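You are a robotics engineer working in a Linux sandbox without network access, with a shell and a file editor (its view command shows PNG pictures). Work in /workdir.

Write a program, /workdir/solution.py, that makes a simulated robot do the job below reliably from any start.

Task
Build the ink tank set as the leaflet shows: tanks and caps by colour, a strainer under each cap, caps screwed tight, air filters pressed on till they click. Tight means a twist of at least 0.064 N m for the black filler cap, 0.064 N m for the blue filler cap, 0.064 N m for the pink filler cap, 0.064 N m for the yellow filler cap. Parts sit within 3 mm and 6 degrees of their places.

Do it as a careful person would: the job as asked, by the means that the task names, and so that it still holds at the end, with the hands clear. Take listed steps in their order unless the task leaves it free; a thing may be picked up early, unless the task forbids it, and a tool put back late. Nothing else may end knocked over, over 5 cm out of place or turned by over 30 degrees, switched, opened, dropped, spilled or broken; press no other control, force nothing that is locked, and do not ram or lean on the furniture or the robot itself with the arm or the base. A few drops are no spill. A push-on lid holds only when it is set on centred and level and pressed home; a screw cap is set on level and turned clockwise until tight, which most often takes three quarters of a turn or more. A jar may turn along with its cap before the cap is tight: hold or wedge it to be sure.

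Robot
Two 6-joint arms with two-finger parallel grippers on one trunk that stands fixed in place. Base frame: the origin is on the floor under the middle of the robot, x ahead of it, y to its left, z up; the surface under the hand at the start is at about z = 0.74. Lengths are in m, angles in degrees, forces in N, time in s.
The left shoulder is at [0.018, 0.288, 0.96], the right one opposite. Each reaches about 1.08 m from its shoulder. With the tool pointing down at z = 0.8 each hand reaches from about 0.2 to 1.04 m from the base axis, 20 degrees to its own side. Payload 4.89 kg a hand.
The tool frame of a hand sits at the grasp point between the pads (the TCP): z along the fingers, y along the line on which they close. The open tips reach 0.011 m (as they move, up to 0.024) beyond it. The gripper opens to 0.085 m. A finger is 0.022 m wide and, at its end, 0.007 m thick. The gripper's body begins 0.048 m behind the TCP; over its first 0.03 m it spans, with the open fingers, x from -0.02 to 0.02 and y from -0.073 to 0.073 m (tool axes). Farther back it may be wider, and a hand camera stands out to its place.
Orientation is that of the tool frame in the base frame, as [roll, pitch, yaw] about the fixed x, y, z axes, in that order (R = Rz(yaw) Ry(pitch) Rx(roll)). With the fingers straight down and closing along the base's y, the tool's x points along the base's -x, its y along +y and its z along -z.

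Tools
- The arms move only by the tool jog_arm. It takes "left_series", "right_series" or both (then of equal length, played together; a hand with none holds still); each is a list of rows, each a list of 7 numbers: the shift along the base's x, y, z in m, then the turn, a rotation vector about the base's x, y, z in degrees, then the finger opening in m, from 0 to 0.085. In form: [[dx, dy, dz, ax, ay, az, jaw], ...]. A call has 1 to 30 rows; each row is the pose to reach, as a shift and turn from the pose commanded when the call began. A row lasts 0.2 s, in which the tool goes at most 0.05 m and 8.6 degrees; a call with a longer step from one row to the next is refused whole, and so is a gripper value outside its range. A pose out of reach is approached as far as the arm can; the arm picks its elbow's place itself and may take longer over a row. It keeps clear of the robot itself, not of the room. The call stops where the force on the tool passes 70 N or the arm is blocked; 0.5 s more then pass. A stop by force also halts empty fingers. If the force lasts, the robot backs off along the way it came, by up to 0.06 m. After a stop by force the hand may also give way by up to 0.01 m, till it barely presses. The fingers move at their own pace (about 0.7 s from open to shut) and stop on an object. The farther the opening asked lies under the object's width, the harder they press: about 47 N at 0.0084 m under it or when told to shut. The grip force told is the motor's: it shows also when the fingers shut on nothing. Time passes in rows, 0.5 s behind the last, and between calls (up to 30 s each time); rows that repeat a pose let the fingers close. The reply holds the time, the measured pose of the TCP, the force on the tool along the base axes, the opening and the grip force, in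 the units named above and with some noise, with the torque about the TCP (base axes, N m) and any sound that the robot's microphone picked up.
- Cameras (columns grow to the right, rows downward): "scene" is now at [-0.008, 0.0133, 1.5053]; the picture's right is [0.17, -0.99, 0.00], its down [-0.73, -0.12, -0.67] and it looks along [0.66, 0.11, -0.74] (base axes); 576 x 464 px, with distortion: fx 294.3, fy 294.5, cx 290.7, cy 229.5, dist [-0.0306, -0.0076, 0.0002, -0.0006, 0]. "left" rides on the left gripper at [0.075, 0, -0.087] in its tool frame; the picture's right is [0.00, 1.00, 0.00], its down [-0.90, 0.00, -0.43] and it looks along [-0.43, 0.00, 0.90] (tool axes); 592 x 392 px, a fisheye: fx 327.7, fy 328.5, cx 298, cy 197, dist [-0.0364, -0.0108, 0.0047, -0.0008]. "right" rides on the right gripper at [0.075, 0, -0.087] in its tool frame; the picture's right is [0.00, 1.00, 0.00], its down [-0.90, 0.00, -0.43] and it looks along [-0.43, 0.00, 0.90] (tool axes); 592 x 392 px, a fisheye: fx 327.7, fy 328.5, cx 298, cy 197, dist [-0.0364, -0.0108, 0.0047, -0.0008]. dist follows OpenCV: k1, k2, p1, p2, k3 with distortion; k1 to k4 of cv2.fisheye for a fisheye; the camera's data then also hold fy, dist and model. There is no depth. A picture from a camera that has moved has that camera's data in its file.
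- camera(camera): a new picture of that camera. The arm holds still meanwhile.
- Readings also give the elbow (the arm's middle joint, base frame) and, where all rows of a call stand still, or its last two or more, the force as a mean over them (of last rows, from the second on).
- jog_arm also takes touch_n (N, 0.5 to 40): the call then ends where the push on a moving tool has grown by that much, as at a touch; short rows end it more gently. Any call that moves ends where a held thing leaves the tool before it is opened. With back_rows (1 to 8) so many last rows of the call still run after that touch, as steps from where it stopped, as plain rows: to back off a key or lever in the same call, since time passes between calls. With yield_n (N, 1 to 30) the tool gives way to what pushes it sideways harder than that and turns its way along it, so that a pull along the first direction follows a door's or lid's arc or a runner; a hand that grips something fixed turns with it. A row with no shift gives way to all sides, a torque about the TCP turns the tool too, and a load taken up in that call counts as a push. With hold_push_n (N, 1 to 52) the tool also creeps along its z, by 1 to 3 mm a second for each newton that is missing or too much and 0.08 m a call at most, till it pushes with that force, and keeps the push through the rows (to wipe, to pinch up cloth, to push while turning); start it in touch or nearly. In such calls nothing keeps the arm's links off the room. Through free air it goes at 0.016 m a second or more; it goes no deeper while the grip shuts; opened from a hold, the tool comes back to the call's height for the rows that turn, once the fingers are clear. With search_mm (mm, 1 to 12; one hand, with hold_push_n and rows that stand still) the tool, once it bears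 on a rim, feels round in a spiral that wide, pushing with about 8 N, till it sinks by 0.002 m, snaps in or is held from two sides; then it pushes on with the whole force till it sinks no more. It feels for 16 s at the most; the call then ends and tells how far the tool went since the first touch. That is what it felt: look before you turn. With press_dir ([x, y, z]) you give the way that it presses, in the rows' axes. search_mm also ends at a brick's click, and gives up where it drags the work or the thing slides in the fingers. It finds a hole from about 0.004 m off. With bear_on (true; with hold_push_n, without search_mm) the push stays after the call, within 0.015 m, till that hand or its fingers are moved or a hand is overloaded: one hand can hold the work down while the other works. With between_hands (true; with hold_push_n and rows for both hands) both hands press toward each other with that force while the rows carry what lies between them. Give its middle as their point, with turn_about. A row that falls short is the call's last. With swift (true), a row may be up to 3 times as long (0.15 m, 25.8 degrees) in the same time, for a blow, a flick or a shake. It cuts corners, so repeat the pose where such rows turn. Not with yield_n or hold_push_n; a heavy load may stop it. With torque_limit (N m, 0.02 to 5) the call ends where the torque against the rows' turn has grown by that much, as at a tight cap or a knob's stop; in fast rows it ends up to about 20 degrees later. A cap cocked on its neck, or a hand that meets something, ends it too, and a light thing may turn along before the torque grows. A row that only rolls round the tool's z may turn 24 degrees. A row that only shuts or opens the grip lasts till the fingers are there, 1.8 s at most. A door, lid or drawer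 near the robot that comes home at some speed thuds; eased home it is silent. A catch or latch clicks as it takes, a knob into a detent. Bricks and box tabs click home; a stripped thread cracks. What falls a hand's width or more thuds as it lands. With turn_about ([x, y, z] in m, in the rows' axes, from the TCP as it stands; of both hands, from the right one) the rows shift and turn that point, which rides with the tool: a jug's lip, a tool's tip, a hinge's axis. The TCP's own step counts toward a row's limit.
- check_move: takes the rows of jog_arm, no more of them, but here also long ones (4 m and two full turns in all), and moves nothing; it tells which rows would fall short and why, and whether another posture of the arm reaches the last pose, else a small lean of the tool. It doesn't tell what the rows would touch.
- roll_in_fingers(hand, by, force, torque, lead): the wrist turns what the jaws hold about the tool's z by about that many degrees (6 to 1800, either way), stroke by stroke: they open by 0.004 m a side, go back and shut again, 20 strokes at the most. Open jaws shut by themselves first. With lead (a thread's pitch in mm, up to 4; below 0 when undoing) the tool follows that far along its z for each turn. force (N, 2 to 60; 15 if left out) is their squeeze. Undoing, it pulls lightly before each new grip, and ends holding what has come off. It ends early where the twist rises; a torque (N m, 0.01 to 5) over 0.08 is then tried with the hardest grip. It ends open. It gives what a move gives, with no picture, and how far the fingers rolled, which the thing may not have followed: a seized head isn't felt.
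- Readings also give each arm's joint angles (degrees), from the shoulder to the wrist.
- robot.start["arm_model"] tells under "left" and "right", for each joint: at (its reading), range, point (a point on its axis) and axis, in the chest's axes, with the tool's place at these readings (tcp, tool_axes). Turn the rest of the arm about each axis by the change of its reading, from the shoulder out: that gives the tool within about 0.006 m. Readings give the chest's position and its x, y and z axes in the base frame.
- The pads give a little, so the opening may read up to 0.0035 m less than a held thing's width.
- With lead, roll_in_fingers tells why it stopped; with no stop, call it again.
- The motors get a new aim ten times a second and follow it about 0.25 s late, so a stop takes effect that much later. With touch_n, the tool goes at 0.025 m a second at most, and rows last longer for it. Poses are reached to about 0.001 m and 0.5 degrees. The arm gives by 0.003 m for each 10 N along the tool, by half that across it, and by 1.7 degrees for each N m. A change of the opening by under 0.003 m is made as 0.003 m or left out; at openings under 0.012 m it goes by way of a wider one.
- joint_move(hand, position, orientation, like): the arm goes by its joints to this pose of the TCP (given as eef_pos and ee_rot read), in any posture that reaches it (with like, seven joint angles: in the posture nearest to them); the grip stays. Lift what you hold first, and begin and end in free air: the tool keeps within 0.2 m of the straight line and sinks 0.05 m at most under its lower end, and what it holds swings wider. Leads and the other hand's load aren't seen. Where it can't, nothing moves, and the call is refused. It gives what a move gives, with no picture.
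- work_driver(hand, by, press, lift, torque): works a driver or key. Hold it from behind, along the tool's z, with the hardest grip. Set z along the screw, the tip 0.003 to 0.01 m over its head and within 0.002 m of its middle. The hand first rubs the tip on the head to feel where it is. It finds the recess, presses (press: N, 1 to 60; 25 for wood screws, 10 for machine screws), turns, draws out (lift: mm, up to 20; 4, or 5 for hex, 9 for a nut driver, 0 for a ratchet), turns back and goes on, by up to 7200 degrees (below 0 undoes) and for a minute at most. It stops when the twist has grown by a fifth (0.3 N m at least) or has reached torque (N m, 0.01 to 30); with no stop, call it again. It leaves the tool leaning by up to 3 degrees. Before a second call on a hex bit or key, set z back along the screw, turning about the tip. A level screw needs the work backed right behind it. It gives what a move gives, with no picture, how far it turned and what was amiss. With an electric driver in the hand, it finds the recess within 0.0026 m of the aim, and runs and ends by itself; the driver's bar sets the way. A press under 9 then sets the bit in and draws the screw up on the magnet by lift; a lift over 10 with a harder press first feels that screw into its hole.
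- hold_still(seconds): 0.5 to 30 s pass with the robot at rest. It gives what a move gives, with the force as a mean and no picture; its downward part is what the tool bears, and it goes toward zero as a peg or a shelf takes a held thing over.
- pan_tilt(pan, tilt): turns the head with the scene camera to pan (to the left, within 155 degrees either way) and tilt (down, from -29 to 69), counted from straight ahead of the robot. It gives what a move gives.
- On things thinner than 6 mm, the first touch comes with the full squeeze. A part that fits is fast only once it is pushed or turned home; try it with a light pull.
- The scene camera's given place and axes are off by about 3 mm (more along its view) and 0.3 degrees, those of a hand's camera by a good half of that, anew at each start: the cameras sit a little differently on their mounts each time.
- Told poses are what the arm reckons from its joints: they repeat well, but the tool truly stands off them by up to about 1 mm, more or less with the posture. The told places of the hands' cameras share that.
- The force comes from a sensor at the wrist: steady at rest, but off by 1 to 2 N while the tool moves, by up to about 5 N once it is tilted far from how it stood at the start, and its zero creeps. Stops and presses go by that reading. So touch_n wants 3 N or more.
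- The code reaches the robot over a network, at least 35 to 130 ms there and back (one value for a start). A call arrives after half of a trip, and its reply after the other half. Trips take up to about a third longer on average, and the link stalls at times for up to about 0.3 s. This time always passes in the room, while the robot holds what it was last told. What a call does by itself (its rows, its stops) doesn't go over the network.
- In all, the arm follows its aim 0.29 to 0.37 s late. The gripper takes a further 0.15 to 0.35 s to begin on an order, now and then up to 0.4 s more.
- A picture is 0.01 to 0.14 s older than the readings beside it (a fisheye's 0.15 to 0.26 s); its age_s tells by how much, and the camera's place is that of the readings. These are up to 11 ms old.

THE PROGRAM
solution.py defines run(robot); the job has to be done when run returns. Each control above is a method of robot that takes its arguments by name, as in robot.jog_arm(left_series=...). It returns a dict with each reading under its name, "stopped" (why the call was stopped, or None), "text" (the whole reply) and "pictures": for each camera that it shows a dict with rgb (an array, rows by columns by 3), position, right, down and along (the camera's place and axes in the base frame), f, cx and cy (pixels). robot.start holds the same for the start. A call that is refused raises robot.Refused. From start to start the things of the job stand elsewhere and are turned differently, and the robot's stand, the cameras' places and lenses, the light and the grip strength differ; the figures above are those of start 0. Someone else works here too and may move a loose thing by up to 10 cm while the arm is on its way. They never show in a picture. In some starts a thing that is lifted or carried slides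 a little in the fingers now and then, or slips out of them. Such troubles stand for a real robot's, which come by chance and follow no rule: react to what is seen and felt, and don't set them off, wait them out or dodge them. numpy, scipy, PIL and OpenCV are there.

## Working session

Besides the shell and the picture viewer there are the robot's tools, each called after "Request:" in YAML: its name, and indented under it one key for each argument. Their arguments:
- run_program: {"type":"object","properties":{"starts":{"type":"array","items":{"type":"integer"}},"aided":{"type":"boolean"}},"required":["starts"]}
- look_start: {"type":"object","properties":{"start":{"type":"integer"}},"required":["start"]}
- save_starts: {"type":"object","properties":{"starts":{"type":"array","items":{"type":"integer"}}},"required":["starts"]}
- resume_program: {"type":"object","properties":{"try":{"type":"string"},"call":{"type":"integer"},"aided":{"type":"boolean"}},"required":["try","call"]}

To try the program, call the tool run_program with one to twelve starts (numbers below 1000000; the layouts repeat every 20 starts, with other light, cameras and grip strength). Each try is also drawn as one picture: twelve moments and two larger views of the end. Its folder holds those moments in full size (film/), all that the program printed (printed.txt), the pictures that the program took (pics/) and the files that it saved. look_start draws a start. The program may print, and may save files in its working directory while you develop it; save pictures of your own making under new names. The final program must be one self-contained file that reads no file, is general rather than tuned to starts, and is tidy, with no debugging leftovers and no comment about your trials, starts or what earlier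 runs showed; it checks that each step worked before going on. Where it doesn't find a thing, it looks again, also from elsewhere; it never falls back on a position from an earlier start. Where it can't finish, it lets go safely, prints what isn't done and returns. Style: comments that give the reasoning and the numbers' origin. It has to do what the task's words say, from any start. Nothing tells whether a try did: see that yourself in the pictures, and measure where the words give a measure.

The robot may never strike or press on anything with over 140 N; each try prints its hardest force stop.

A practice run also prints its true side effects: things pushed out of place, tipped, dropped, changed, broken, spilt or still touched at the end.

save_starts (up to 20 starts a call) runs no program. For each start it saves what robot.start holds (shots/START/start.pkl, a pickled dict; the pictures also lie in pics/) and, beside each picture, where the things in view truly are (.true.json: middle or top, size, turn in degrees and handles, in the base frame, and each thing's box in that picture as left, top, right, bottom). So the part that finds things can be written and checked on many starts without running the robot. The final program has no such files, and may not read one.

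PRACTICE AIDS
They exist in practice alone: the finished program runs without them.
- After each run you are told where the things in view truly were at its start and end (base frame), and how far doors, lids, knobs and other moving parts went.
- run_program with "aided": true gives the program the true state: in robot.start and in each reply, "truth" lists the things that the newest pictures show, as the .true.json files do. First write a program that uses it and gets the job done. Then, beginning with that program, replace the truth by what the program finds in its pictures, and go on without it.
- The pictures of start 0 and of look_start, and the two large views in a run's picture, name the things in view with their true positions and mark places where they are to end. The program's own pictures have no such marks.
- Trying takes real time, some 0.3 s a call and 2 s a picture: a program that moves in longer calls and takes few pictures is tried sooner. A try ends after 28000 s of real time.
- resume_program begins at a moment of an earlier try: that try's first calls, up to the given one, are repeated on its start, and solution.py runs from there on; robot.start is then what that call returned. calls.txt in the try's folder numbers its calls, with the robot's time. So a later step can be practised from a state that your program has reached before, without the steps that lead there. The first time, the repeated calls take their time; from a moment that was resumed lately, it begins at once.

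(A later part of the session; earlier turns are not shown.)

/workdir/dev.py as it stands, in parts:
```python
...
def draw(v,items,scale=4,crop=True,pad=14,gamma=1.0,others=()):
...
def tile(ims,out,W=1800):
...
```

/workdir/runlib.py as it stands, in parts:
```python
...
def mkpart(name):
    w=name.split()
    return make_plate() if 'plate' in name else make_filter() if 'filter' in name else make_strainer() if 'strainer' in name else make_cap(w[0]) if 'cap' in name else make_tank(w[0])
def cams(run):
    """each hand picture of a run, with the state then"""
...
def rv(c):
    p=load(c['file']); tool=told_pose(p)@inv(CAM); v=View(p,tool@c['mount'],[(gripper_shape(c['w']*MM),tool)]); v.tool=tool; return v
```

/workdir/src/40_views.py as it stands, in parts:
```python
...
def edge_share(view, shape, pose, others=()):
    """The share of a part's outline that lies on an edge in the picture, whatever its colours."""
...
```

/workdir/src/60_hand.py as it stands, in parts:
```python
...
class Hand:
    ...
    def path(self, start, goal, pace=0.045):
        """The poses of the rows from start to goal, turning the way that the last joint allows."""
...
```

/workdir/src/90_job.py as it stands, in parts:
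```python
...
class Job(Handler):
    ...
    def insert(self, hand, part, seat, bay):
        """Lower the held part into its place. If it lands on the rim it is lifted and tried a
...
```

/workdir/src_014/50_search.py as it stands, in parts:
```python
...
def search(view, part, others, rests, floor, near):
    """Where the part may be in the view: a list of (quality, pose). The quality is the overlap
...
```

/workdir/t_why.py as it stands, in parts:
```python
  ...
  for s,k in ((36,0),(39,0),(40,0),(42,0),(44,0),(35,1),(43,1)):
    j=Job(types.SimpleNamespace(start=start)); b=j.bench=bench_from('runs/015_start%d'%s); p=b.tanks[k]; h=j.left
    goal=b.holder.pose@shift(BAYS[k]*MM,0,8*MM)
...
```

```bash
cd /workdir; sed -n '668,745p' runs/015_start43/printed.txt | cut -c1-250; echo ......; sed -n '655,720p' runs/015_start38/printed.txt | cut -c1-230
```

```text
    fit confirm<sight<view_set 0.82/784 [-0.28 -0.18 -0.3  -0.2  -0.06 -0.01] (804.5 204.7 739.7) y54.4 l0.2
    fit inspect 1.00/75 [-0.08  0.81  0.59 -0.05  0.05  0.  ] (744.3 152.0 824.6) y54.4 l0.1
>> install ['air filter', 1] cpu 79
>> pick ['air filter', ''] cpu 79
  #440 r1358 t922 l travel<pick<fetch n6  -> (680.8 -59.2 892.2) y-30.0 l0.0 F[-0.6  0.   0. ] Tz0.040 w28.8/29.2 g0 
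  #441 r1361 t927 l travel<pick<fetch n21 {'touch_n': 6} -> (681.1 -59.8 793.4) y-30.0 l0.1 F[ 0.  -0.1 -0.3] Tz0.030 w28.8/29.2 g0 
  #442 l cam look<pick<fetch r1361
    fit confirm<sight<pick 0.09/78 [-3.3  -0.06 -0.    0.   -0.    0.  ] (678.2 -59.6 740.0) y-0.0 l0.0
    fit confirm<sight<pick 0.99/69 [ 1.49  9.52 -0.02 -0.04 -0.    0.  ] (682.9 -50.0 740.0) y0.0 l0.0
  #443 r1362 t928 l pick<fetch n1  -> (683.1 -49.9 793.2) y-30.0 l0.1 F[ 0.3 -0.8 -0.5] Tz0.040 w28.8/29.2 g0 
  #444 r1363 t930 l pick<fetch n6 {'touch_n': 5} -> (683.0 -49.8 771.3) y-30.0 l0.1 F[ 0.1 -0.7 -0.4] Tz0.050 w28.8/29.2 g0 
  #445 r1365 t933 l set_jaw<pick<fetch n3  -> (683.0 -49.9 771.3) y-30.0 l0.1 F[-0.1 -0.8 -0.3] Tz0.040 w17.6/10.2 g27 
  #446 l cam look<pick<fetch r1366
    fit fit_in_fingers<pick<fetch 0.91/69 [ 0.75  0.3  -0.65 -0.08 -0.27 -0.  ] (683.8 -50.0 739.3) y-30.0 l0.3
  #447 r1367 t934 l pick<fetch n2  -> (682.9 -49.9 793.6) y-30.0 l0.1 F[-0.3 -0.3 -0.4] Tz0.030 w17.6/10.2 g27 
    held (-0.2 0.3 31.3) [-0.1  0.  -0. ] ref (-0.7 0.3 32.0) [-0.  -0.3  0. ]
>> insert ['left', 'air filter', '', 1] cpu 79
  #448 r1370 t938 l travel<view_set<insert n11  -> (776.4 192.5 899.4) y-35.8 l0.2 F[ 0.4 -0.9 -1.3] Tz0.050 w17.6/10.2 g27 
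  #449 l cam look<look<view_set r1371
    fit confirm<sight<view_set 0.79/720 [-0.07 -0.25  0.04 -0.33  0.15  0.04] (804.6 204.5 740.0) y54.4 l0.4
    fit insert 0.70/20 [0.73 0.07 0.   0.   0.   0.  ] (789.9 184.0 748.0) y54.4 l0.0
  #450 r1373 t939 l travel<insert n2  -> (775.0 194.2 899.3) y-35.8 l0.2 F[-0.5 -0.2 -0.8] Tz0.040 w17.6/10.2 g27 
  #451 r1375 t942 l travel<insert n8 {'touch_n': 6} -> (775.1 194.9 865.9) y-35.8 l0.2 F[ 0.1  0.7 -0.4] Tz0.030 w17.6/10.2 g27 
  #452 r1380 t945 l insert n13 {'touch_n': 4} -> (774.5 194.4 856.3) y-35.8 l0.2 F[ 0.6 -0.5  0.3] Tz0.040 w17.6/10.2 g27 ['stopped in row 12 (left hand']
  #453 r1384 t946 l set_jaw<let_go<insert n3  -> (774.5 194.4 856.3) y-35.8 l0.2 F[-0.2 -0.5  0. ] Tz0.040 w29.9/29.6 g0 
  #454 r1385 t948 l rise<insert n2  -> (774.9 194.5 891.6) y-35.8 l0.2 F[-0.2  0.4 -0.9] Tz0.030 w29.9/29.6 g0 
>> feel ['left', '', ''] cpu 80
  #455 r1386 t949 l travel<feel<click n2  -> (774.9 194.5 891.7) y-35.8 l0.3 F[-0.1 -0.1 -0.7] Tz0.030 w0.0/0.0 g35 
  #456 r1387 t951 l travel<feel<click n4 {'touch_n': 6} -> (774.7 194.2 878.3) y-35.4 l0.3 F[-0.3  0.1  0.2] Tz0.050 w0.0/0.0 g36 
  #457 r1391 t954 l feel<click n12 {'touch_n': 4} -> (775.2 194.1 869.4) y-35.4 l0.3 F[-0.3 -0.5  1.1] Tz0.030 w0.0/0.0 g35 ['stopped in row 12 (left hand']
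  #458 r1396 t956 l feel<click n5 {'hold_push_n': 18} -> (776.0 194.4 868.8) y-35.4 l0.1 F[-3.7  0.8 17.4] Tz0.030 w0.0/0.0 g35 
  #459 r1401 t958 l feel<click n5 {'hold_push_n': 28} -> (776.4 193.9 867.8) y-35.4 l0.2 F[-2.4  0.3 28.1] Tz0.040 w0.0/0.0 g35 
  #460 r1406 t960 l feel<click n5 {'hold_push_n': 38} -> (776.6 194.2 867.7) y-35.4 l0.4 F[-4.9  0.4 37.7] Tz0.050 w0.0/0.0 g35 
  #461 r1412 t961 l feel<click n5 {'hold_push_n': 50} -> (776.8 194.0 867.6) y-35.3 l0.5 F[-7.7  2.5 49.4] Tz0.070 w0.0/0.0 g35 
  #462 r1415 t963 l rise<feel<click n2  -> (775.3 194.4 879.9) y-35.4 l0.3 F[-0.9  0.1 -0.9] Tz0.010 w0.0/0.0 g35 
  #463 r1416 t964 l rise<feel<click n1  -> (777.7 194.6 892.9) y-35.4 l0.3 F[ 0.   0.  -0.8] Tz0.030 w0.0/0.0 g36 
    height -0.4
Again, since the air filter didn't click
>> free_hands [] cpu 80
>> inspect ['left', 'air filter'] cpu 80
  #464 r1417 t965 l travel<view_set<inspect n4  -> (790.8 182.6 892.1) y-35.4 l0.3 F[-0.2  0.4 -0.6] Tz0.040 w0.0/0.0 g35 
  #465 l cam look<look<view_set r1418
    fit confirm<sight<view_set 0.79/831 [ 0.2   0.4  -0.1  -0.14  0.09  0.05] (804.4 204.9 739.9) y54.5 l0.2
    fit inspect 0.95/76 [-0.28 -0.19  1.56  0.08  0.02  0.  ] (774.8 194.5 825.6) y54.5 l0.1
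>> feel ['left', '', ''] cpu 80
  #466 r1419 t967 l travel<feel<click n2  -> (774.6 194.5 892.1) y-35.4 l0.2 F[ 0.2 -0.8 -0.4] Tz0.030 w0.0/0.0 g35 
  #467 r1420 t969 l travel<feel<click n4 {'touch_n': 6} -> (774.6 194.5 878.4) y-35.4 l0.3 F[ 0.2 -0.1 -0.5] Tz0.040 w0.0/0.0 g35 
  #468 r1424 t972 l feel<click n12 {'touch_n': 4} -> (774.6 194.7 869.3) y-35.9 l0.3 F[-0.7  0.1 -0.1] Tz0.050 w0.0/0.0 g35 ['stopped in row 12 (left hand']
  #469 r1430 t974 l feel<click n5 {'hold_push_n': 18} -> (775.1 194.8 868.7) y-35.9 l0.6 F[-3.4  1.4 18. ] Tz0.050 w0.0/0.0 g35 
  #470 r1435 t975 l feel<click n5 {'hold_push_n': 28} -> (776.2 194.3 868.0) y-35.9 l0.8 F[-3.5  1.5 27.8] Tz0.040 w0.0/0.0 g35 
  #471 r1442 t977 l feel<click n5 {'hold_push_n': 38} -> (776.2 194.6 867.8) y-35.9 l1.0 F[-3.9  0.8 37.4] Tz0.050 w0.0/0.0 g35 
  #472 r1448 t979 l feel<click n5 {'hold_push_n': 50} -> (776.3 194.5 867.7) y-35.9 l0.9 F[-7.9  3.6 50.6] Tz0.050 w0.0/0.0 g35 
  #473 r1451 t980 l rise<feel<click n2  -> (774.8 195.2 880.0) y-35.9 l0.1 F[-0.4  0.2 -0.4] Tz0.030 w0.0/0.0 g35 
  #474 r1452 t981 l rise<feel<click n1  -> (776.7 194.7 892.4) y-35.9 l0.1 F[-0.2 -0.4 -1.6] Tz0.030 w0.0/0.0 g36 
    height -0.3
Again, since the air filter didn't click
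>> free_hands [] cpu 80
>> inspect ['left', 'air filter'] cpu 80
  #475 r1453 t983 l travel<view_set<inspect n4  -> (790.9 183.1 892.3) y-35.4 l0.4 F[-0.1  0.  -0.8] Tz0.050 w0.0/0.0 g35 
  #476 l cam look<look<view_set r1454
    fit confirm<sight<view_set 0.81/830 [-0.08 -0.13  0.   -0.03  0.11  0.01] (804.5 204.7 740.0) y54.5 l0.1
    fit inspect 0.99/76 [ 0.08 -0.01  1.66  0.07 -0.03  0.  ] (774.9 194.8 825.7) y54.5 l0.1
>> feel ['left', '', ''] cpu 80
  #477 r1456 t985 l travel<feel<click n2  -> (775.1 195.5 892.1) y-35.4 l0.4 F[ 0.5  0.2 -0.5] Tz0.040 w0.0/0.0 g35 
  #478 r1457 t986 l travel<feel<click n4 {'touch_n': 6} -> (775.3 194.9 878.7) y-35.4 l0.0 F[ 0.2 -0.3 -0.6] Tz0.020 w0.0/0.0 g35 
  #479 r1461 t989 l feel<click n12 {'touch_n': 4} -> (775.2 194.9 869.5) y-35.4 l0.0 F[-0.2  0.   1.1] Tz0.040 w0.0/0.0 g35 ['stopped in row 11 (left hand']
  #480 r1467 t991 l feel<click n5 {'hold_push_n': 18} -> (775.7 194.6 869.0) y-35.4 l0.4 F[-2.   1.1 16.9] Tz0.040 w0.0/0.0 g34 
  #481 r1472 t993 l feel<click n5 {'hold_push_n': 28} -> (776.4 194.1 868.1) y-35.4 l0.6 F[-2.3  1.4 27.5] Tz0.040 w0.0/0.0 g35 
  #482 r1477 t995 l feel<click n5 {'hold_push_n': 38} -> (776.3 194.5 867.4) y-35.4 l0.6 F[-6.6  2.7 38.1] Tz0.050 w0.0/0.0 g35 ['heard: snap']
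  #483 r1480 t996 l rise<feel<click n2  -> (775.1 194.3 884.0) y-35.4 l0.1 F[ 0.2  0.1 -1.1] Tz0.040 w0.0/0.0 g35 
  #484 r1481 t997 l rise<feel<click n1  -> (776.3 194.5 891.5) y-35.4 l0.1 F[-0.1 -0.1 -1.2] Tz0.010 w0.0/0.0 g35 
    height -0.6
>> inspect ['left', 'air filter'] cpu 81
  #485 r1482 t999 l travel<view_set<inspect n4  -> (790.3 183.8 891.7) y-35.4 l0.4 F[-0.8  0.4 -0.1] Tz0.040 w0.0/0.0 g35 
  #486 l cam look<look<view_set r1483
    fit confirm<sight<view_set 0.83/826 [ 0.28  0.11 -0.04 -0.06  0.06 -0.04] (804.5 205.0 740.0) y54.4 l0.1
    fit inspect 0.99/76 [ 0.05  0.04  1.26 -0.17 -0.02  0.  ] (774.9 195.1 825.3) y54.4 l0.2
>> install ['air filter', 2] cpu 81
......
  #378 r1127 t770 l pick<fetch n2  -> (527.3 -163.4 798.6) y-45.0 l0.2 F[-0.7  0.   0.6] Tz-0.010 w28.4/22.3 g27 
    held (-0.3 0.7 35.6) [-0.2  0.  -0. ] ref (-1.0 0.7 36.7) [-0.1 -0.1 -0. ]
>> insert ['left', 'yellow cap', '', 3] cpu 76
  #379 r1132 t775 l travel<view_set<insert n20  -> (688.8 109.8 903.5) y72.4 l0.3 F[-1.   0.1  0.7] Tz0.010 w28.4/22.3 g27 
  #380 l cam look<look<view_set r1133
    fit confirm<sight<view_set 0.78/1092 [ 0.17 -0.   -0.1  -0.18  0.05  0.15] (612.6 129.1 739.9) y-17.5 l0.2
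    fit insert 0.99/93 [ 0.21 -0.74 -0.    0.    0.    0.  ] (687.0 104.9 748.0) y-17.5 l0.0
  #381 r1135 t776 l travel<insert n2  -> (684.2 93.9 903.9) y72.3 l0.3 F[-0.5  0.7  0.8] Tz0.010 w28.4/22.3 g28 
  #382 r1137 t778 l travel<insert n5 {'touch_n': 6} -> (683.8 93.8 887.5) y72.3 l0.3 F[-0.5  0.2  1. ] Tz0.020 w28.4/22.3 g27 
  #383 r1146 t783 l insert n21 {'touch_n': 4} -> (683.7 93.7 867.3) y72.3 l0.2 F[-0.7  0.9  1.7] Tz0.020 w28.4/22.3 g27 ['stopped in row 21 (left hand']
  #384 r1148 t784 l set_jaw<let_go<insert n3  -> (683.7 93.7 867.3) y72.3 l0.2 F[-0.5  0.3  1.1] Tz0.020 w40.8/40.4 g0 
>> screw ['left', 'yellow cap'] cpu 76
  #385 r1149 t786 l spin<screw n4  -> (684.6 93.8 867.6) y141.3 l0.3 F[-0.6  0.6  0.6] Tz0.020 w40.8/40.8 g0 
  #386 r1150 t787 l screw n1  -> (683.5 94.4 863.7) y141.3 l0.3 F[-0.3  0.4  1. ] Tz0.020 w40.8/40.8 g0 
  #387 r1153 t789 l set_jaw<screw n3  -> (683.6 94.3 863.6) y141.3 l0.3 F[-0.2  0.6  1.1] Tz0.010 w28.8/22.3 g28 
  #388 r1168 t794 l spin<stroke<screw n16 {'hold_push_n': 8, 'torque_limit': 0.08} -> (683.7 93.9 861.1) y-131.4 l0.2 F[-1.2  0.7  7.6] Tz0.040 w28.4/22.3 g28 
  #389 r1172 t794 l ease<let_go<screw n1  -> (683.6 94.0 861.1) y-131.5 l0.2 F[-0.3  0.3  3.8] Tz0.020 w28.4/22.3 g28 
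  #390 r1175 t796 l set_jaw<let_go<screw n3  -> (683.7 94.2 860.4) y-131.5 l0.0 F[-0.6  0.4  1.2] Tz0.010 w40.8/40.4 g0 
  #391 r1176 t800 l spin<screw n13  -> (683.6 94.1 860.4) y141.2 l0.1 F[-0.7  0.9  0.9] Tz0.010 w40.8/40.4 g0 
  #392 r1177 t801 l screw n1  -> (683.5 94.2 863.2) y141.2 l0.1 F[-0.3  0.6  0.9] Tz0.010 w40.8/40.4 g0 
  #393 r1182 t803 l set_jaw<screw n3  -> (683.2 94.3 863.4) y141.2 l0.1 F[-0.6  1.3  0.8] Tz0.010 w28.8/22.3 g28 
  #394 r1195 t807 l spin<stroke<screw n16 {'hold_push_n': 8, 'torque_limit': 0.08} -> (683.5 94.6 861.0) y-131.5 l0.1 F[-0.6  1.1  7.3] Tz0.030 w28.8/22.3 g28 
  #395 r1198 t808 l ease<let_go<screw n1  -> (683.5 94.7 861.0) y-131.6 l0.1 F[-0.1  0.3  3.4] Tz0.030 w28.8/22.3 g28 
  #396 r1200 t810 l set_jaw<let_go<screw n3  -> (683.3 94.7 859.8) y-131.6 l0.1 F[-0.4  0.4  1.1] Tz0.030 w40.8/40.8 g0 
  #397 r1202 t813 l spin<screw n13  -> (683.2 94.6 859.9) y141.2 l0.1 F[0.  0.6 0.8] Tz0.010 w40.8/40.8 g0 
  #398 r1202 t814 l screw n1  -> (683.4 93.5 863.1) y141.2 l0.1 F[-0.4  0.1  0.7] Tz0.010 w40.8/40.8 g0 
  #399 r1205 t816 l set_jaw<screw n3  -> (683.4 94.6 862.9) y141.2 l0.1 F[-0.7  0.2  0.6] Tz0.000 w28.8/22.3 g28 
  #400 r1217 t820 l spin<stroke<screw n29 {'hold_push_n': 8, 'torque_limit': 0.08} -> (683.4 94.5 861.6) y-14.1 l0.2 F[-0.1  0.4  1.8] Tz-0.020 w28.8/22.3 g27 ['stopped in row 19 (left hand): the torque grew by the amount asked; t
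  #401 r1220 t821 l spin<stroke<screw n1 {'hold_push_n': 12} -> (683.7 94.4 861.5) y-16.5 l0.2 F[-1.   1.2  8.8] Tz0.060 w28.8/22.3 g27 
  #402 r1223 t822 l spin<stroke<screw n1 {'hold_push_n': 12} -> (684.2 94.4 861.5) y-20.3 l0.3 F[-2.   1.3 11.6] Tz0.080 w28.8/22.3 g28 
  #403 r1227 t823 l spin<stroke<screw n1 {'hold_push_n': 12} -> (684.0 94.4 861.4) y-24.1 l0.4 F[-0.2  2.  11.3] Tz0.100 w28.8/22.3 g27 
  #404 r1230 t824 l spin<stroke<screw n1 {'hold_push_n': 12} -> (684.2 94.4 861.4) y-28.3 l0.3 F[-2.1  1.7 11.5] Tz0.120 w28.8/22.3 g27 
  #405 r1233 t825 l spin<stroke<screw n1 {'hold_push_n': 12} -> (684.2 94.2 861.3) y-32.3 l0.4 F[-0.9  2.2 11.2] Tz0.140 w28.8/22.3 g27 
  #406 r1236 t826 l spin<stroke<screw n1 {'hold_push_n': 12} -> (684.0 94.4 861.0) y-36.2 l0.4 F[-1.   1.7 12.9] Tz0.220 w28.4/22.3 g28 
  #407 r1238 t827 l ease<let_go<screw n1  -> (684.2 94.4 861.1) y-36.2 l0.3 F[-1.1  0.8  5.8] Tz0.220 w28.4/22.3 g27 
  #408 r1242 t829 l set_jaw<let_go<screw n3  -> (684.1 94.5 861.1) y-36.1 l0.4 F[-0.2  0.1  0.9] Tz-0.010 w40.4/40.4 g0 
  #409 r1243 t830 l rise<screw n2  -> (683.2 94.1 888.8) y-36.6 l0.4 F[0.  0.8 0.1] Tz-0.010 w40.4/40.4 g0 
>> feel ['left', ''] cpu 77
  #410 r1246 t834 l travel<feel<screw n15  -> (682.6 93.9 892.4) y72.2 l0.2 F[-0.8  0.4  0.4] Tz0.020 w0.0/0.0 g32 
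  #411 r1247 t835 l travel<feel<screw n3 {'touch_n': 6} -> (683.2 94.1 884.8) y72.2 l0.3 F[-0.5  0.2  1.2] Tz0.010 w0.0/0.0 g32 
  #412 r1251 t838 l feel<screw n12 {'touch_n': 4} -> (683.5 93.9 873.6) y72.2 l0.2 F[-0.7  0.6  5.1] Tz0.030 w0.0/0.0 g38 
Again, since there was nothing to touch
>> free_hands [] cpu 77
  #413 r1254 t839 l ease<let_go<free_hands n1  -> (683.5 93.9 873.6) y72.2 l0.2 F[-0.5  0.7  4. ] Tz0.030 w0.0/0.0 g38 
  #414 r1260 t841 l set_jaw<let_go<free_hands n3  -> (683.8 93.8 874.0) y72.2 l0.2 F[ 0.2 -0.1  4.4] Tz0.020 w12.0/12.0 g1 
  #415 r1262 t842 l rise<free_hands n1  -> (683.1 94.4 891.2) y72.2 l0.2 F[-0.4  0.6  0.5] Tz0.000 w12.0/12.0 g0 
>> inspect ['left', 'yellow cap'] cpu 77
  #416 r1263 t844 l travel<view_set<inspect n4  -> (688.9 113.4 891.5) y72.2 l0.2 F[-0.7  0.1  0.7] Tz0.010 w12.0/12.0 g0 
  #417 l cam look<look<view_set r1263
    fit confirm<sight<view_set 0.82/1051 [-0.3  -0.   -0.37 -0.23 -0.06 -0.08] (612.3 129.2 739.6) y-17.6 l0.2
    fit inspect 1.00/86 [-0.04  0.93 -0.73  0.41 -0.25  0.  ] (683.2 95.0 825.3) y-17.6 l0.5
>> screw ['left', 'yellow cap'] cpu 77
  #418 r1266 t848 l travel<screw n13  -> (683.0 93.8 890.4) y-16.8 l0.2 F[-0.6  0.5  0.5] Tz0.010 w40.8/40.8 g0 
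  #419 r1267 t850 l travel<screw n7 {'touch_n': 6} -> (682.8 94.5 863.4) y-16.7 l0.2 F[-0.6  0.7  1.1] Tz0.030 w40.8/40.8 g0 
  #420 r1269 t852 l spin<screw n8  -> (682.8 94.5 863.8) y141.3 l0.3 F[-0.7  0.5  0.7] Tz0.010 w40.8/40.8 g0 
  #421 r1269 t854 l screw n1  -> (682.9 94.4 863.9) y141.3 l0.3 F[-0.5  0.5  0.9] Tz0.010 w40.8/40.8 g0 
  #422 r1273 t855 l set_jaw<screw n3  -> (682.8 94.5 864.1) y141.3 l0.3 F[0.  0.9 1.1] Tz0.010 w28.4/22.3 g28 
  #423 r1275 t856 l spin<stroke<screw n29 {'hold_push_n': 8, 'torque_limit': 0.08} -> (683.1 94.7 863.9) y139.3 l0.3 F[1.1 0.6 1.3] Tz-0.120 w28.8/22.3 g29 ['stopped in row 2 (left hand): the torque grew by the amount asked; the c
  #424 r1277 t858 l spin<stroke<screw n1 {'hold_push_n': 12} -> (683.6 94.4 863.6) y136.3 l0.2 F[-1.   1.2  8.1] Tz0.130 w28.8/22.3 g29 
  #425 r1280 t858 l spin<stroke<screw n1 {'hold_push_n': 12} -> (683.5 94.5 863.2) y132.2 l0.3 F[ 0.   1.9 10.8] Tz0.240 w28.8/22.3 g29 
  #426 r1282 t859 l ease<let_go<screw n1  -> (683.6 94.7 863.3) y132.1 l0.1 F[-0.5  0.7  5.6] Tz0.130 w28.8/22.3 g29 
  #427 r1286 t862 l set_jaw<let_go<screw n3  -> (683.5 94.8 863.3) y132.1 l0.1 F[-0.5  0.2  0.7] Tz0.010 w41.2/40.8 g0 
  #428 r1286 t863 l rise<screw n2  -> (682.6 94.8 889.1) y132.1 l0.1 F[-0.5  0.   0.5] Tz0.000 w41.2/40.8 g0 
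>> feel ['left', ''] cpu 77
  #429 r1288 t865 l travel<feel<screw n9  -> (682.9 94.1 892.0) y72.2 l0.2 F[-0.3  0.9  0.6] Tz0.000 w0.0/0.0 g29 
  #430 r1289 t867 l travel<feel<screw n3 {'touch_n': 6} -> (682.6 94.0 884.5) y72.3 l0.2 F[-0.4  0.3  0.3] Tz0.020 w0.0/0.0 g28 
```

```bash
cd /workdir; export OMP_NUM_THREADS=1 OPENBLAS_NUM_THREADS=1; cat > /tmp/a.py <<'E'
import sys; sys.path.insert(0,'/workdir')
from runlib import *
ims=[]
for s,line in ((35,785),(36,825),(43,778),(43,317),(34,844),(38,804)):
    cs=cams('runs/015_start%d'%s)
    k=max(i for i,c in enumerate(cs) if c['line']<line)
    for c in (cs[k-1],cs[k]):
        v=rv(c); p=mkpart(c['part']); ref=cs[k]['ref']
        print(s,c['n'],c['who'],c['hand'],edge_share(v,p.shape,v.tool@ref))
        im=draw(v,[(p.shape,v.tool@ref)],scale=4,pad=12); cv2.putText(im,'%d/%d'%(s,c['n']),(5,20),0,.7,(0,0,255),2); ims.append(im)
tile(ims,'v/a.png')
E
python3 /tmp/a.py; grep -h "snap" runs/015_*/printed.txt | grep -o "hold_push_n': [0-9]*.*F\[[^]]*\]" | sed 's/ ->.*F/ F/' | tr '\n' ';'
```

```text
35 496 look<pick<relocate r 0.6615384615384615
35 499 look<look<set_down r 0.6
36 530 look<pick<relocate r 0.7058823529411765
36 533 look<look<set_down r 0.7647058823529411
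43 494 look<pick<relocate r 0.765625
43 497 look<look<set_down r 0.71875
43 182 look<pick<relocate r 0.5
43 185 look<look<set_down r 0.46226415094339623
34 490 look<pick<fetch l 0.9661016949152542
34 493 look<look<view_set l 0.5423728813559322
38 466 look<pick<fetch l 0.8507462686567164
38 469 look<look<view_set l 0.19402985074626866
hold_push_n': 18} F[-4.2  1.1 18.3];hold_push_n': 28} F[-5.5 -1.3 28.2];hold_push_n': 28} F[-5.8  0.5 27.3];hold_push_n': 28} F[-4.5 -0.1 28.7];hold_push_n': 28} F[-2.   0.2 27.8];hold_push_n': 28} F[-1.2  0.7 27.7];hold_push_n': 38} F[-5.9  2.  38.7];hold_push_n': 28} F[-2.3  0.2 27.8];hold_push_n': 28} F[-3.1  3.2 27.3];hold_push_n': 38} F[-5.8  3.5 38.1];hold_push_n': 38} F[-5.6  3.6 38.6];hold_push_n': 38} F[-6.3  4.1 38.8];hold_push_n': 18} F[-1.3 -0.5 16.8];hold_push_n': 28} F[-2.9  0.8 26.6];hold_push_n': 38} F[-4.6  1.5 38. ];hold_push_n': 28} F[-2.1  0.1 26.7];hold_push_n': 38} F[-5.   1.6 38.8];hold_push_n': 28} F[-2.7  2.6 27.7];hold_push_n': 28} F[-3.6  1.7 26.2];hold_push_n': 28} F[-4.   1.5 29.1];hold_push_n': 28} F[-3.  -0.5 27.5];hold_push_n': 38} F[-4.5  0.7 37.4];hold_push_n': 28} F[-3.5  1.9 28.1];hold_push_n': 28} F[-3.  -0.1 27. ];hold_push_n': 38} F[-4.5  0.8 38.3];hold_push_n': 28} F[-3.5  0.7 28.8];hold_push_n': 38} F[-5.6  1.8 38.2];hold_push_n': 28} F[-3.  -0.7 28.4];hold_push_n': 28} F[-6.2  2.1 27.2];hold_push_n': 38} F[-6.6  2.7 38.1];hold_push_n': 18} F[-1.5  1.1 16.8];hold_push_n': 38} F[-3.5  1.4 38.3];hold_push_n': 28} F[-3.8  2.7 27.8];hold_push_n': 38} F[-5.   3.1 37.2];hold_push_n': 18} F[-3.3  1.5 17.3];hold_push_n': 18} F[-2.5  1.7 16. ];hold_push_n': 28} F[-2.5  1.7 26.4];hold_push_n': 18} F[-1.6  1.6 16.5];hold_push_n': 28} F[-2.7  2.8 27.5];hold_push_n': 38} F[-3.7  2.8 36.9];
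```

View /workdir/v/a.png

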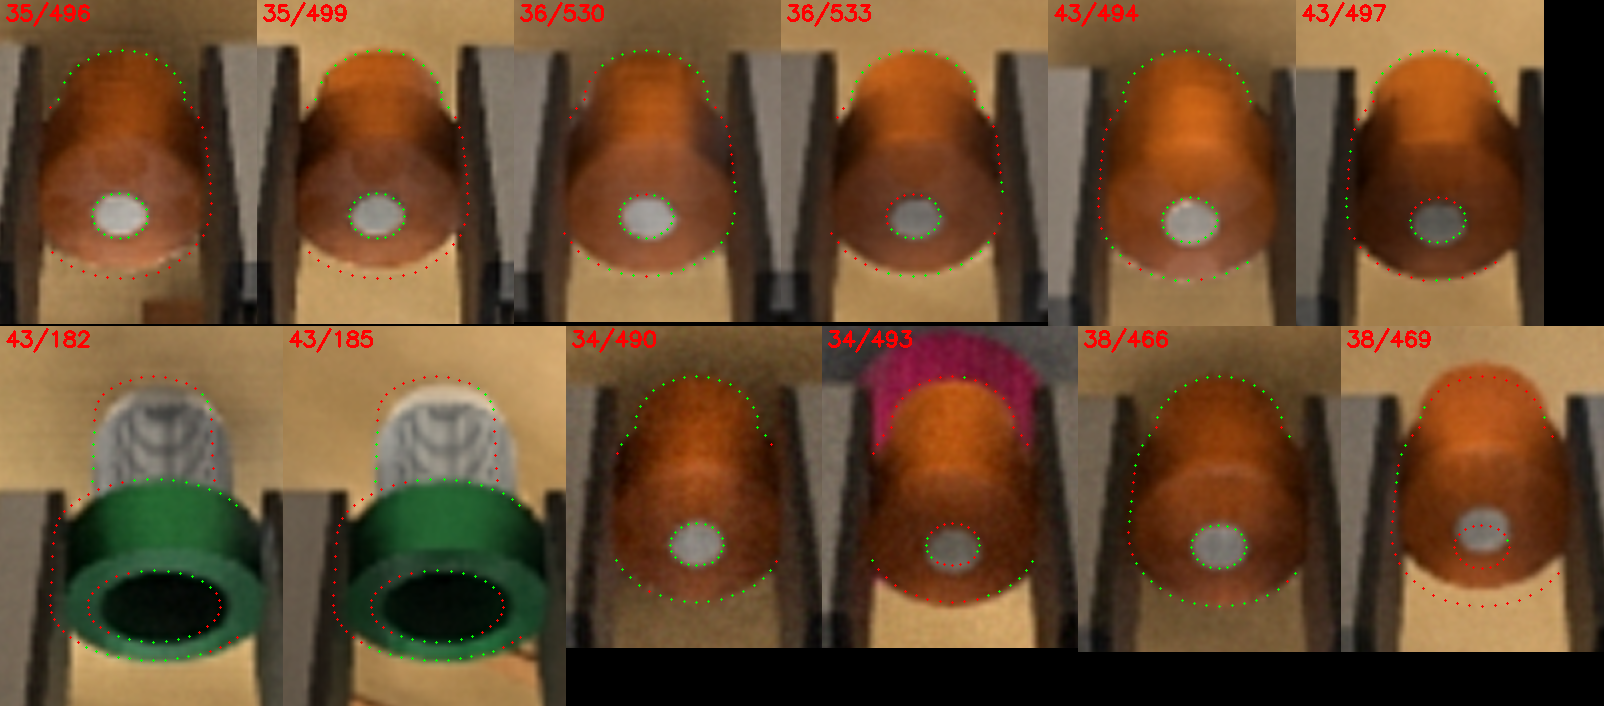

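```bash
cd /workdir; cat > /tmp/b.py <<'E'
import re,sys,glob
import numpy as np
for run in sorted(glob.glob(sys.argv[1])):
    L=open(run+'/printed.txt').read().split('\n')
    i=0
    while i<len(L):
        if L[i].startswith('>> insert'):
            j=i+1
            while j<len(L) and not L[j].startswith('>>'): j+=1
            seg=L[i:j]; pk=[l for l in seg if re.search(r" [lr] insert n\d+ \{'touch_n': 4",l)]
            if 1<len(pk)<12:
                print(run,L[i][10:],L[i-1].strip())
                for l in seg:
                    if l.startswith(('    fit confirm','    fit insert','    SLIDE')): print(l)
                for l in pk: print('     ',re.search(r"-> (.*) Tz",l)[1])
                for l in L[j:j+40]:
                    if l.startswith('    fit inspect'): print(l); break
            i=j
        else: i+=1
E
python3 /tmp/b.py 'runs/015_*'
```

```text
runs/015_start34 ['left', 'yellow tank', '', 3] cpu 67 held (-0.3 -0.2 67.0) [ 0.2 -0.1  0.1] ref (0.0 -0.1 67.5) [0.2 0.5 0.1]
    fit confirm<sight<view_set 0.93/262 [-0.62 -0.26  0.07 -0.1  -0.29  0.27] (725.5 226.1 740.1) y148.2 l0.3
      (659.3 267.7 831.6) y148.2 l0.2 F[-1.3  0.4  0.3]
      (658.0 267.1 814.7) y148.2 l0.2 F[-0.5  0.  -0.2]
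    fit inspect 0.95/243 [ 0.19  0.12 -0.42 -0.19  0.06  0.06] (658.7 267.2 747.6) y148.1 l0.2
runs/015_start35 ['left', 'air filter', '', 3] cpu 88 held (-0.3 0.2 32.3) [-0.2 -0.2 -0. ] ref (-0.7 0.2 32.9) [-0.2 -0.3  0. ]
    fit confirm<sight<view_set 0.85/1217 [-0.14  0.26 -0.1   0.09  0.11  0.06] (725.1 183.2 739.9) y-169.2 l0.1
    fit insert 0.90/20 [ 0.82 -0.06 -0.    0.    0.    0.  ] (647.7 168.5 748.0) y-169.2 l0.0
      (650.3 150.6 863.0) y-79.3 l0.3 F[-0.5  0.8  0.5]
      (649.8 151.1 863.1) y-79.3 l0.4 F[0.  0.7 0.5]
      (650.2 151.9 862.9) y-79.3 l0.3 F[-0.1  0.6  0.9]
      (650.5 149.8 863.0) y-79.3 l0.1 F[0.4 0.7 1.3]
      (651.7 151.9 857.3) y-79.3 l0.1 F[0.3 0.8 0.2]
    fit inspect 0.99/70 [ 0.17 -0.21 -0.   -0.06  0.08  0.  ] (651.7 151.9 824.0) y-169.3 l0.1
runs/015_start36 ['left', 'air filter', '', 3] cpu 91 held (-0.4 0.3 32.0) [-0.1 -0.  -0. ] ref (-0.8 0.3 32.6) [-0.  -0.3  0. ]
    fit confirm<sight<view_set 0.79/837 [-0.32 -0.23 -0.19 -0.01  0.34  0.06] (619.6 187.1 739.8) y-0.8 l0.3
    fit insert 0.50/20 [ 0.86  0.44 -0.    0.    0.    0.  ] (698.5 186.4 748.0) y-0.8 l0.0
      (697.3 204.8 862.7) y-90.8 l0.3 F[-0.1  1.   1.9]
      (696.5 204.5 862.6) y-90.8 l0.3 F[-0.4  1.3  1.6]
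      (697.5 205.9 862.8) y-90.8 l0.2 F[0.  1.  1.3]
      (696.8 203.5 862.9) y-90.8 l0.2 F[-0.3  1.5  1.5]
      (698.7 205.6 862.9) y-90.8 l0.3 F[0.1 1.2 1.2]
      (697.8 203.3 862.7) y-90.8 l0.2 F[0.  1.3 1.7]
      (698.7 204.5 856.9) y-90.8 l0.2 F[-0.5  1.3  2. ]
    fit inspect 0.99/77 [-0.31  0.23  0.45 -0.24  0.1   0.  ] (698.6 204.4 824.5) y-0.8 l0.3
runs/015_start38 ['left', 'pink tank', '', 2] cpu 64 held (-1.0 0.9 66.7) [-0.1 -0.3 -0.1] ref (-0.1 0.6 66.4) [ 0.2  0.3 -0.1]
    fit confirm<sight<view_set 0.87/330 [-0.3  -0.46  0.07 -0.27 -0.1   0.3 ] (612.1 128.8 740.1) y-17.2 l0.3
      (637.3 121.0 831.1) y-17.3 l0.1 F[ 1.   0.4 -0.4]
      (634.5 120.4 834.2) y-17.2 l0.3 F[-0.5 -0.1  1.1]
      (635.0 122.6 834.2) y-17.2 l0.3 F[-0.5 -0.3  0.9]
      (635.2 119.3 834.2) y-17.2 l0.3 F[-0.8  0.2  1.5]
      (637.6 121.8 814.3) y-17.2 l0.2 F[ 0.4 -0.4  1.3]
    fit inspect 0.98/270 [-0.12  0.64 -0.81 -0.02 -0.18  0.22] (637.4 122.0 747.2) y-17.0 l0.2
runs/015_start41 ['left', 'black tank', '', 0] cpu 59 held (-0.5 0.1 66.0) [ 0.2 -0.  -0.1] ref (-0.2 0.0 66.1) [ 0.2  0.2 -0.1]
    fit confirm<sight<view_set 0.81/208 [-0.37 -0.52  0.08 -0.1   0.01  0.34] (585.2 128.7 740.1) y108.4 l0.1
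      (609.6 54.3 831.8) y108.5 l0.2 F[-1.8  0.8  0.8]
      (608.7 54.7 814.2) y108.1 l0.1 F[0.  0.4 1.4]
    fit inspect 0.97/207 [-0.22  0.06  0.59 -0.31  0.06 -0.22] (609.2 54.5 748.6) y108.0 l0.3
runs/015_start41 ['left', 'blue tank', '', 1] cpu 60 held (-0.2 0.1 66.7) [ 0.1 -0.1  0.5] ref (0.1 0.1 67.1) [0.2 0.5 0.5]
    fit confirm<sight<view_set 0.87/297 [-0.18 -0.04  0.15 -0.34 -0.19 -0.04] (584.9 128.7 740.2) y108.1 l0.4
      (593.3 104.3 831.9) y108.8 l0.3 F[-0.7  1.6  0.3]
      (591.9 104.3 814.9) y108.7 l0.2 F[-0.1  0.4  1. ]
    fit inspect 0.98/246 [ 0.05  0.03  0.68 -0.18  0.1  -0.18] (592.7 104.0 748.7) y107.8 l0.2
runs/015_start44 ['left', 'yellow tank', '', 3] cpu 67 held (-0.4 0.4 66.7) [-0.1 -0.1  0.1] ref (-0.0 0.3 66.9) [-0.1  0.4  0.1]
    fit confirm<sight<view_set 0.81/264 [-0.02  0.03  0.08 -0.08 -0.21  0.09] (664.4 187.3 740.1) y-20.8 l0.2
    SLIDE yellow tank (-0.4 0.4 66.7) [-0.1 -0.1  0.1] -> (-0.0 0.2 68.8) [-0.1 -0.1  0.1]
      (737.3 158.9 830.7) y-20.8 l0.4 F[ 0.3  0.  -0.3]
      (738.2 159.4 816.9) y-20.8 l0.3 F[0.7 0.2 0.7]
    fit inspect 0.99/272 [-0.07  0.03 -0.47 -0.31 -0.05  0.04] (737.2 159.1 747.5) y-20.8 l0.3
runs/015_start45 ['left', 'cover plate', '', ''] cpu 69 held (-0.3 0.3 17.5) [ 0.  -0.2 -0.2] ref (-0.2 0.3 17.4) [-0.  -0.3 -0.2]
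    fit confirm<sight<view_set 0.91/490 [ 0.15 -0.97  0.08 -0.04  0.04 -0.46] (811.4 123.7 740.1) y-65.6 l0.1
      (811.5 123.4 841.5) y-65.8 l0.1 F[0.7 0.2 0.2]
      (809.9 123.9 841.9) y-65.6 l0.2 F[0.9 0.  0.7]
      (810.0 124.9 841.5) y-65.7 l0.4 F[1.3 0.6 0.4]
      (810.4 123.0 842.0) y-65.8 l0.3 F[2.  0.8 0.5]
      (811.9 125.0 837.8) y-65.9 l0.4 F[0.7 0.2 1.3]
    fit inspect 0.57/421 [-0.34 -0.19  0.18  0.09 -0.03 -0.43] (812.2 124.1 818.2) y-65.7 l0.1
```

```bash
cd /workdir; grep -n "isn't where it was" runs/01[2-5]*/printed.txt | sed 's/runs.//; s/printed.txt//; s/Again, since the//' | awk -F: '{k=$1 $3; if(!(k in s)) print $1,$2,$3; s[k]=1}'; echo; grep -n "find \['holder" runs/01[2-5]*/printed.txt | head; grep -n -A3 "view_set" runs/01[2-5]*/printed.txt | grep ">> locate" | head; echo; for f in runs/014_start31:189 runs/014_start31:212 runs/014_start31:326 runs/015_start40:89 runs/015_start40:704; do r=${f%:*}; n=${f#*:}; echo "== $f"; sed -n "$((n-4)),$((n-1))p" $r/printed.txt | grep '#' | cut -c1-200; sed -n "$n,$((n+40))p" $r/printed.txt | grep "^    at .*tank (" | head -1; done
```

```text
014_start30/ 289  strainer isn't where it was
015_start34/ 606  pink cap isn't where it was
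015_start36/ 339  strainer isn't where it was
015_start39/ 695  air filter isn't where it was
015_start41/ 194  pink tank isn't where it was
015_start41/ 303 Stopped
015_start42/ 385  strainer isn't where it was
015_start43/ 831  air filter isn't where it was
015_start45/ 412  strainer isn't where it was


== runs/014_start31:189
  #119 r357 t274 l set_jaw<pick<fetch n3  -> (702.6 689.5 806.1) y-14.0 l0.3 F[-0.8 -0.2  1. ] Tz0.010 w56.2/50.0 g20 
  #120 l cam look<pick<fetch r358
  #121 r359 t276 l pick<fetch n5  -> (701.9 688.9 860.1) y-14.0 l0.3 F[ 0.4 -0.2 -0.6] Tz-0.010 w50.0/50.0 g0 ['stopped in row 5 (left hand): the held thing left the tool; the commanded pose is now th
    at pink tank (701.8 688.9 740.0) y-14.2 l0.0
== runs/014_start31:212
  #133 r374 t297 l pick<fetch n5  -> (702.4 689.3 861.8) y-13.7 l0.4 F[ 0.2 -0.5 -1.2] Tz-0.010 w56.2/50.0 g21 
  #134 r375 t298 l travel<view_set<insert n26  -> (694.6 652.4 933.7) y2.3 l0.2 F[-0.1  0.3 -0.1] Tz0.000 w50.4/50.0 g0 ['heard: thud', 'stopped in row 5 (left hand): the held thing left the tool; the
    at pink tank (779.0 613.2 758.0) y-90.4 l90.0
== runs/014_start31:326
  #206 r491 t439 l pick<relocate<fetch n4  -> (450.9 290.4 808.0) y0.8 l45.2 F[-0.9  0.4  0. ] Tz0.030 w56.2/50.0 g25 
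  #207 r492 t440 l travel<set_down<relocate n5  -> (451.4 290.5 892.6) y0.4 l44.9 F[-0.8  0.5  0. ] Tz0.040 w50.0/50.0 g0 ['stopped in row 5 (left hand): the held thing left the tool; the commanded po
    at pink tank (473.2 204.2 768.0) y135.7 l90.0
== runs/015_start40:89
  #49 r412 t109 l pick<fetch n5  -> (821.6 220.7 861.6) y-94.9 l0.4 F[-0.2 -0.7 -0.3] Tz0.010 w56.0/50.0 g22 
  #50 r414 t111 l travel<view_set<insert n28  -> (774.8 243.5 934.3) y-35.1 l0.2 F[-0.1 -0.2  1. ] Tz-0.010 w48.8/50.0 g0 ['heard: thud', 'stopped in row 10 (left hand): the held thing left the tool; 
    at black tank (791.3 241.9 740.0) y126.7 l0.2
== runs/015_start40:704
  #212 r681 t386 l pick<fetch n5  -> (823.1 220.2 862.2) y-5.2 l0.2 F[-0.2  0.6 -0.2] Tz0.010 w56.0/50.0 g22 
  #213 r682 t388 l travel<view_set<insert n17  -> (796.7 232.0 933.9) y12.5 l0.2 F[0.3 0.9 0.2] Tz0.010 w48.8/50.0 g0 ['heard: thud', 'stopped in row 5 (left hand): the held thing left the tool; the c
    at black tank (835.3 204.7 740.0) y167.8 l0.0
```

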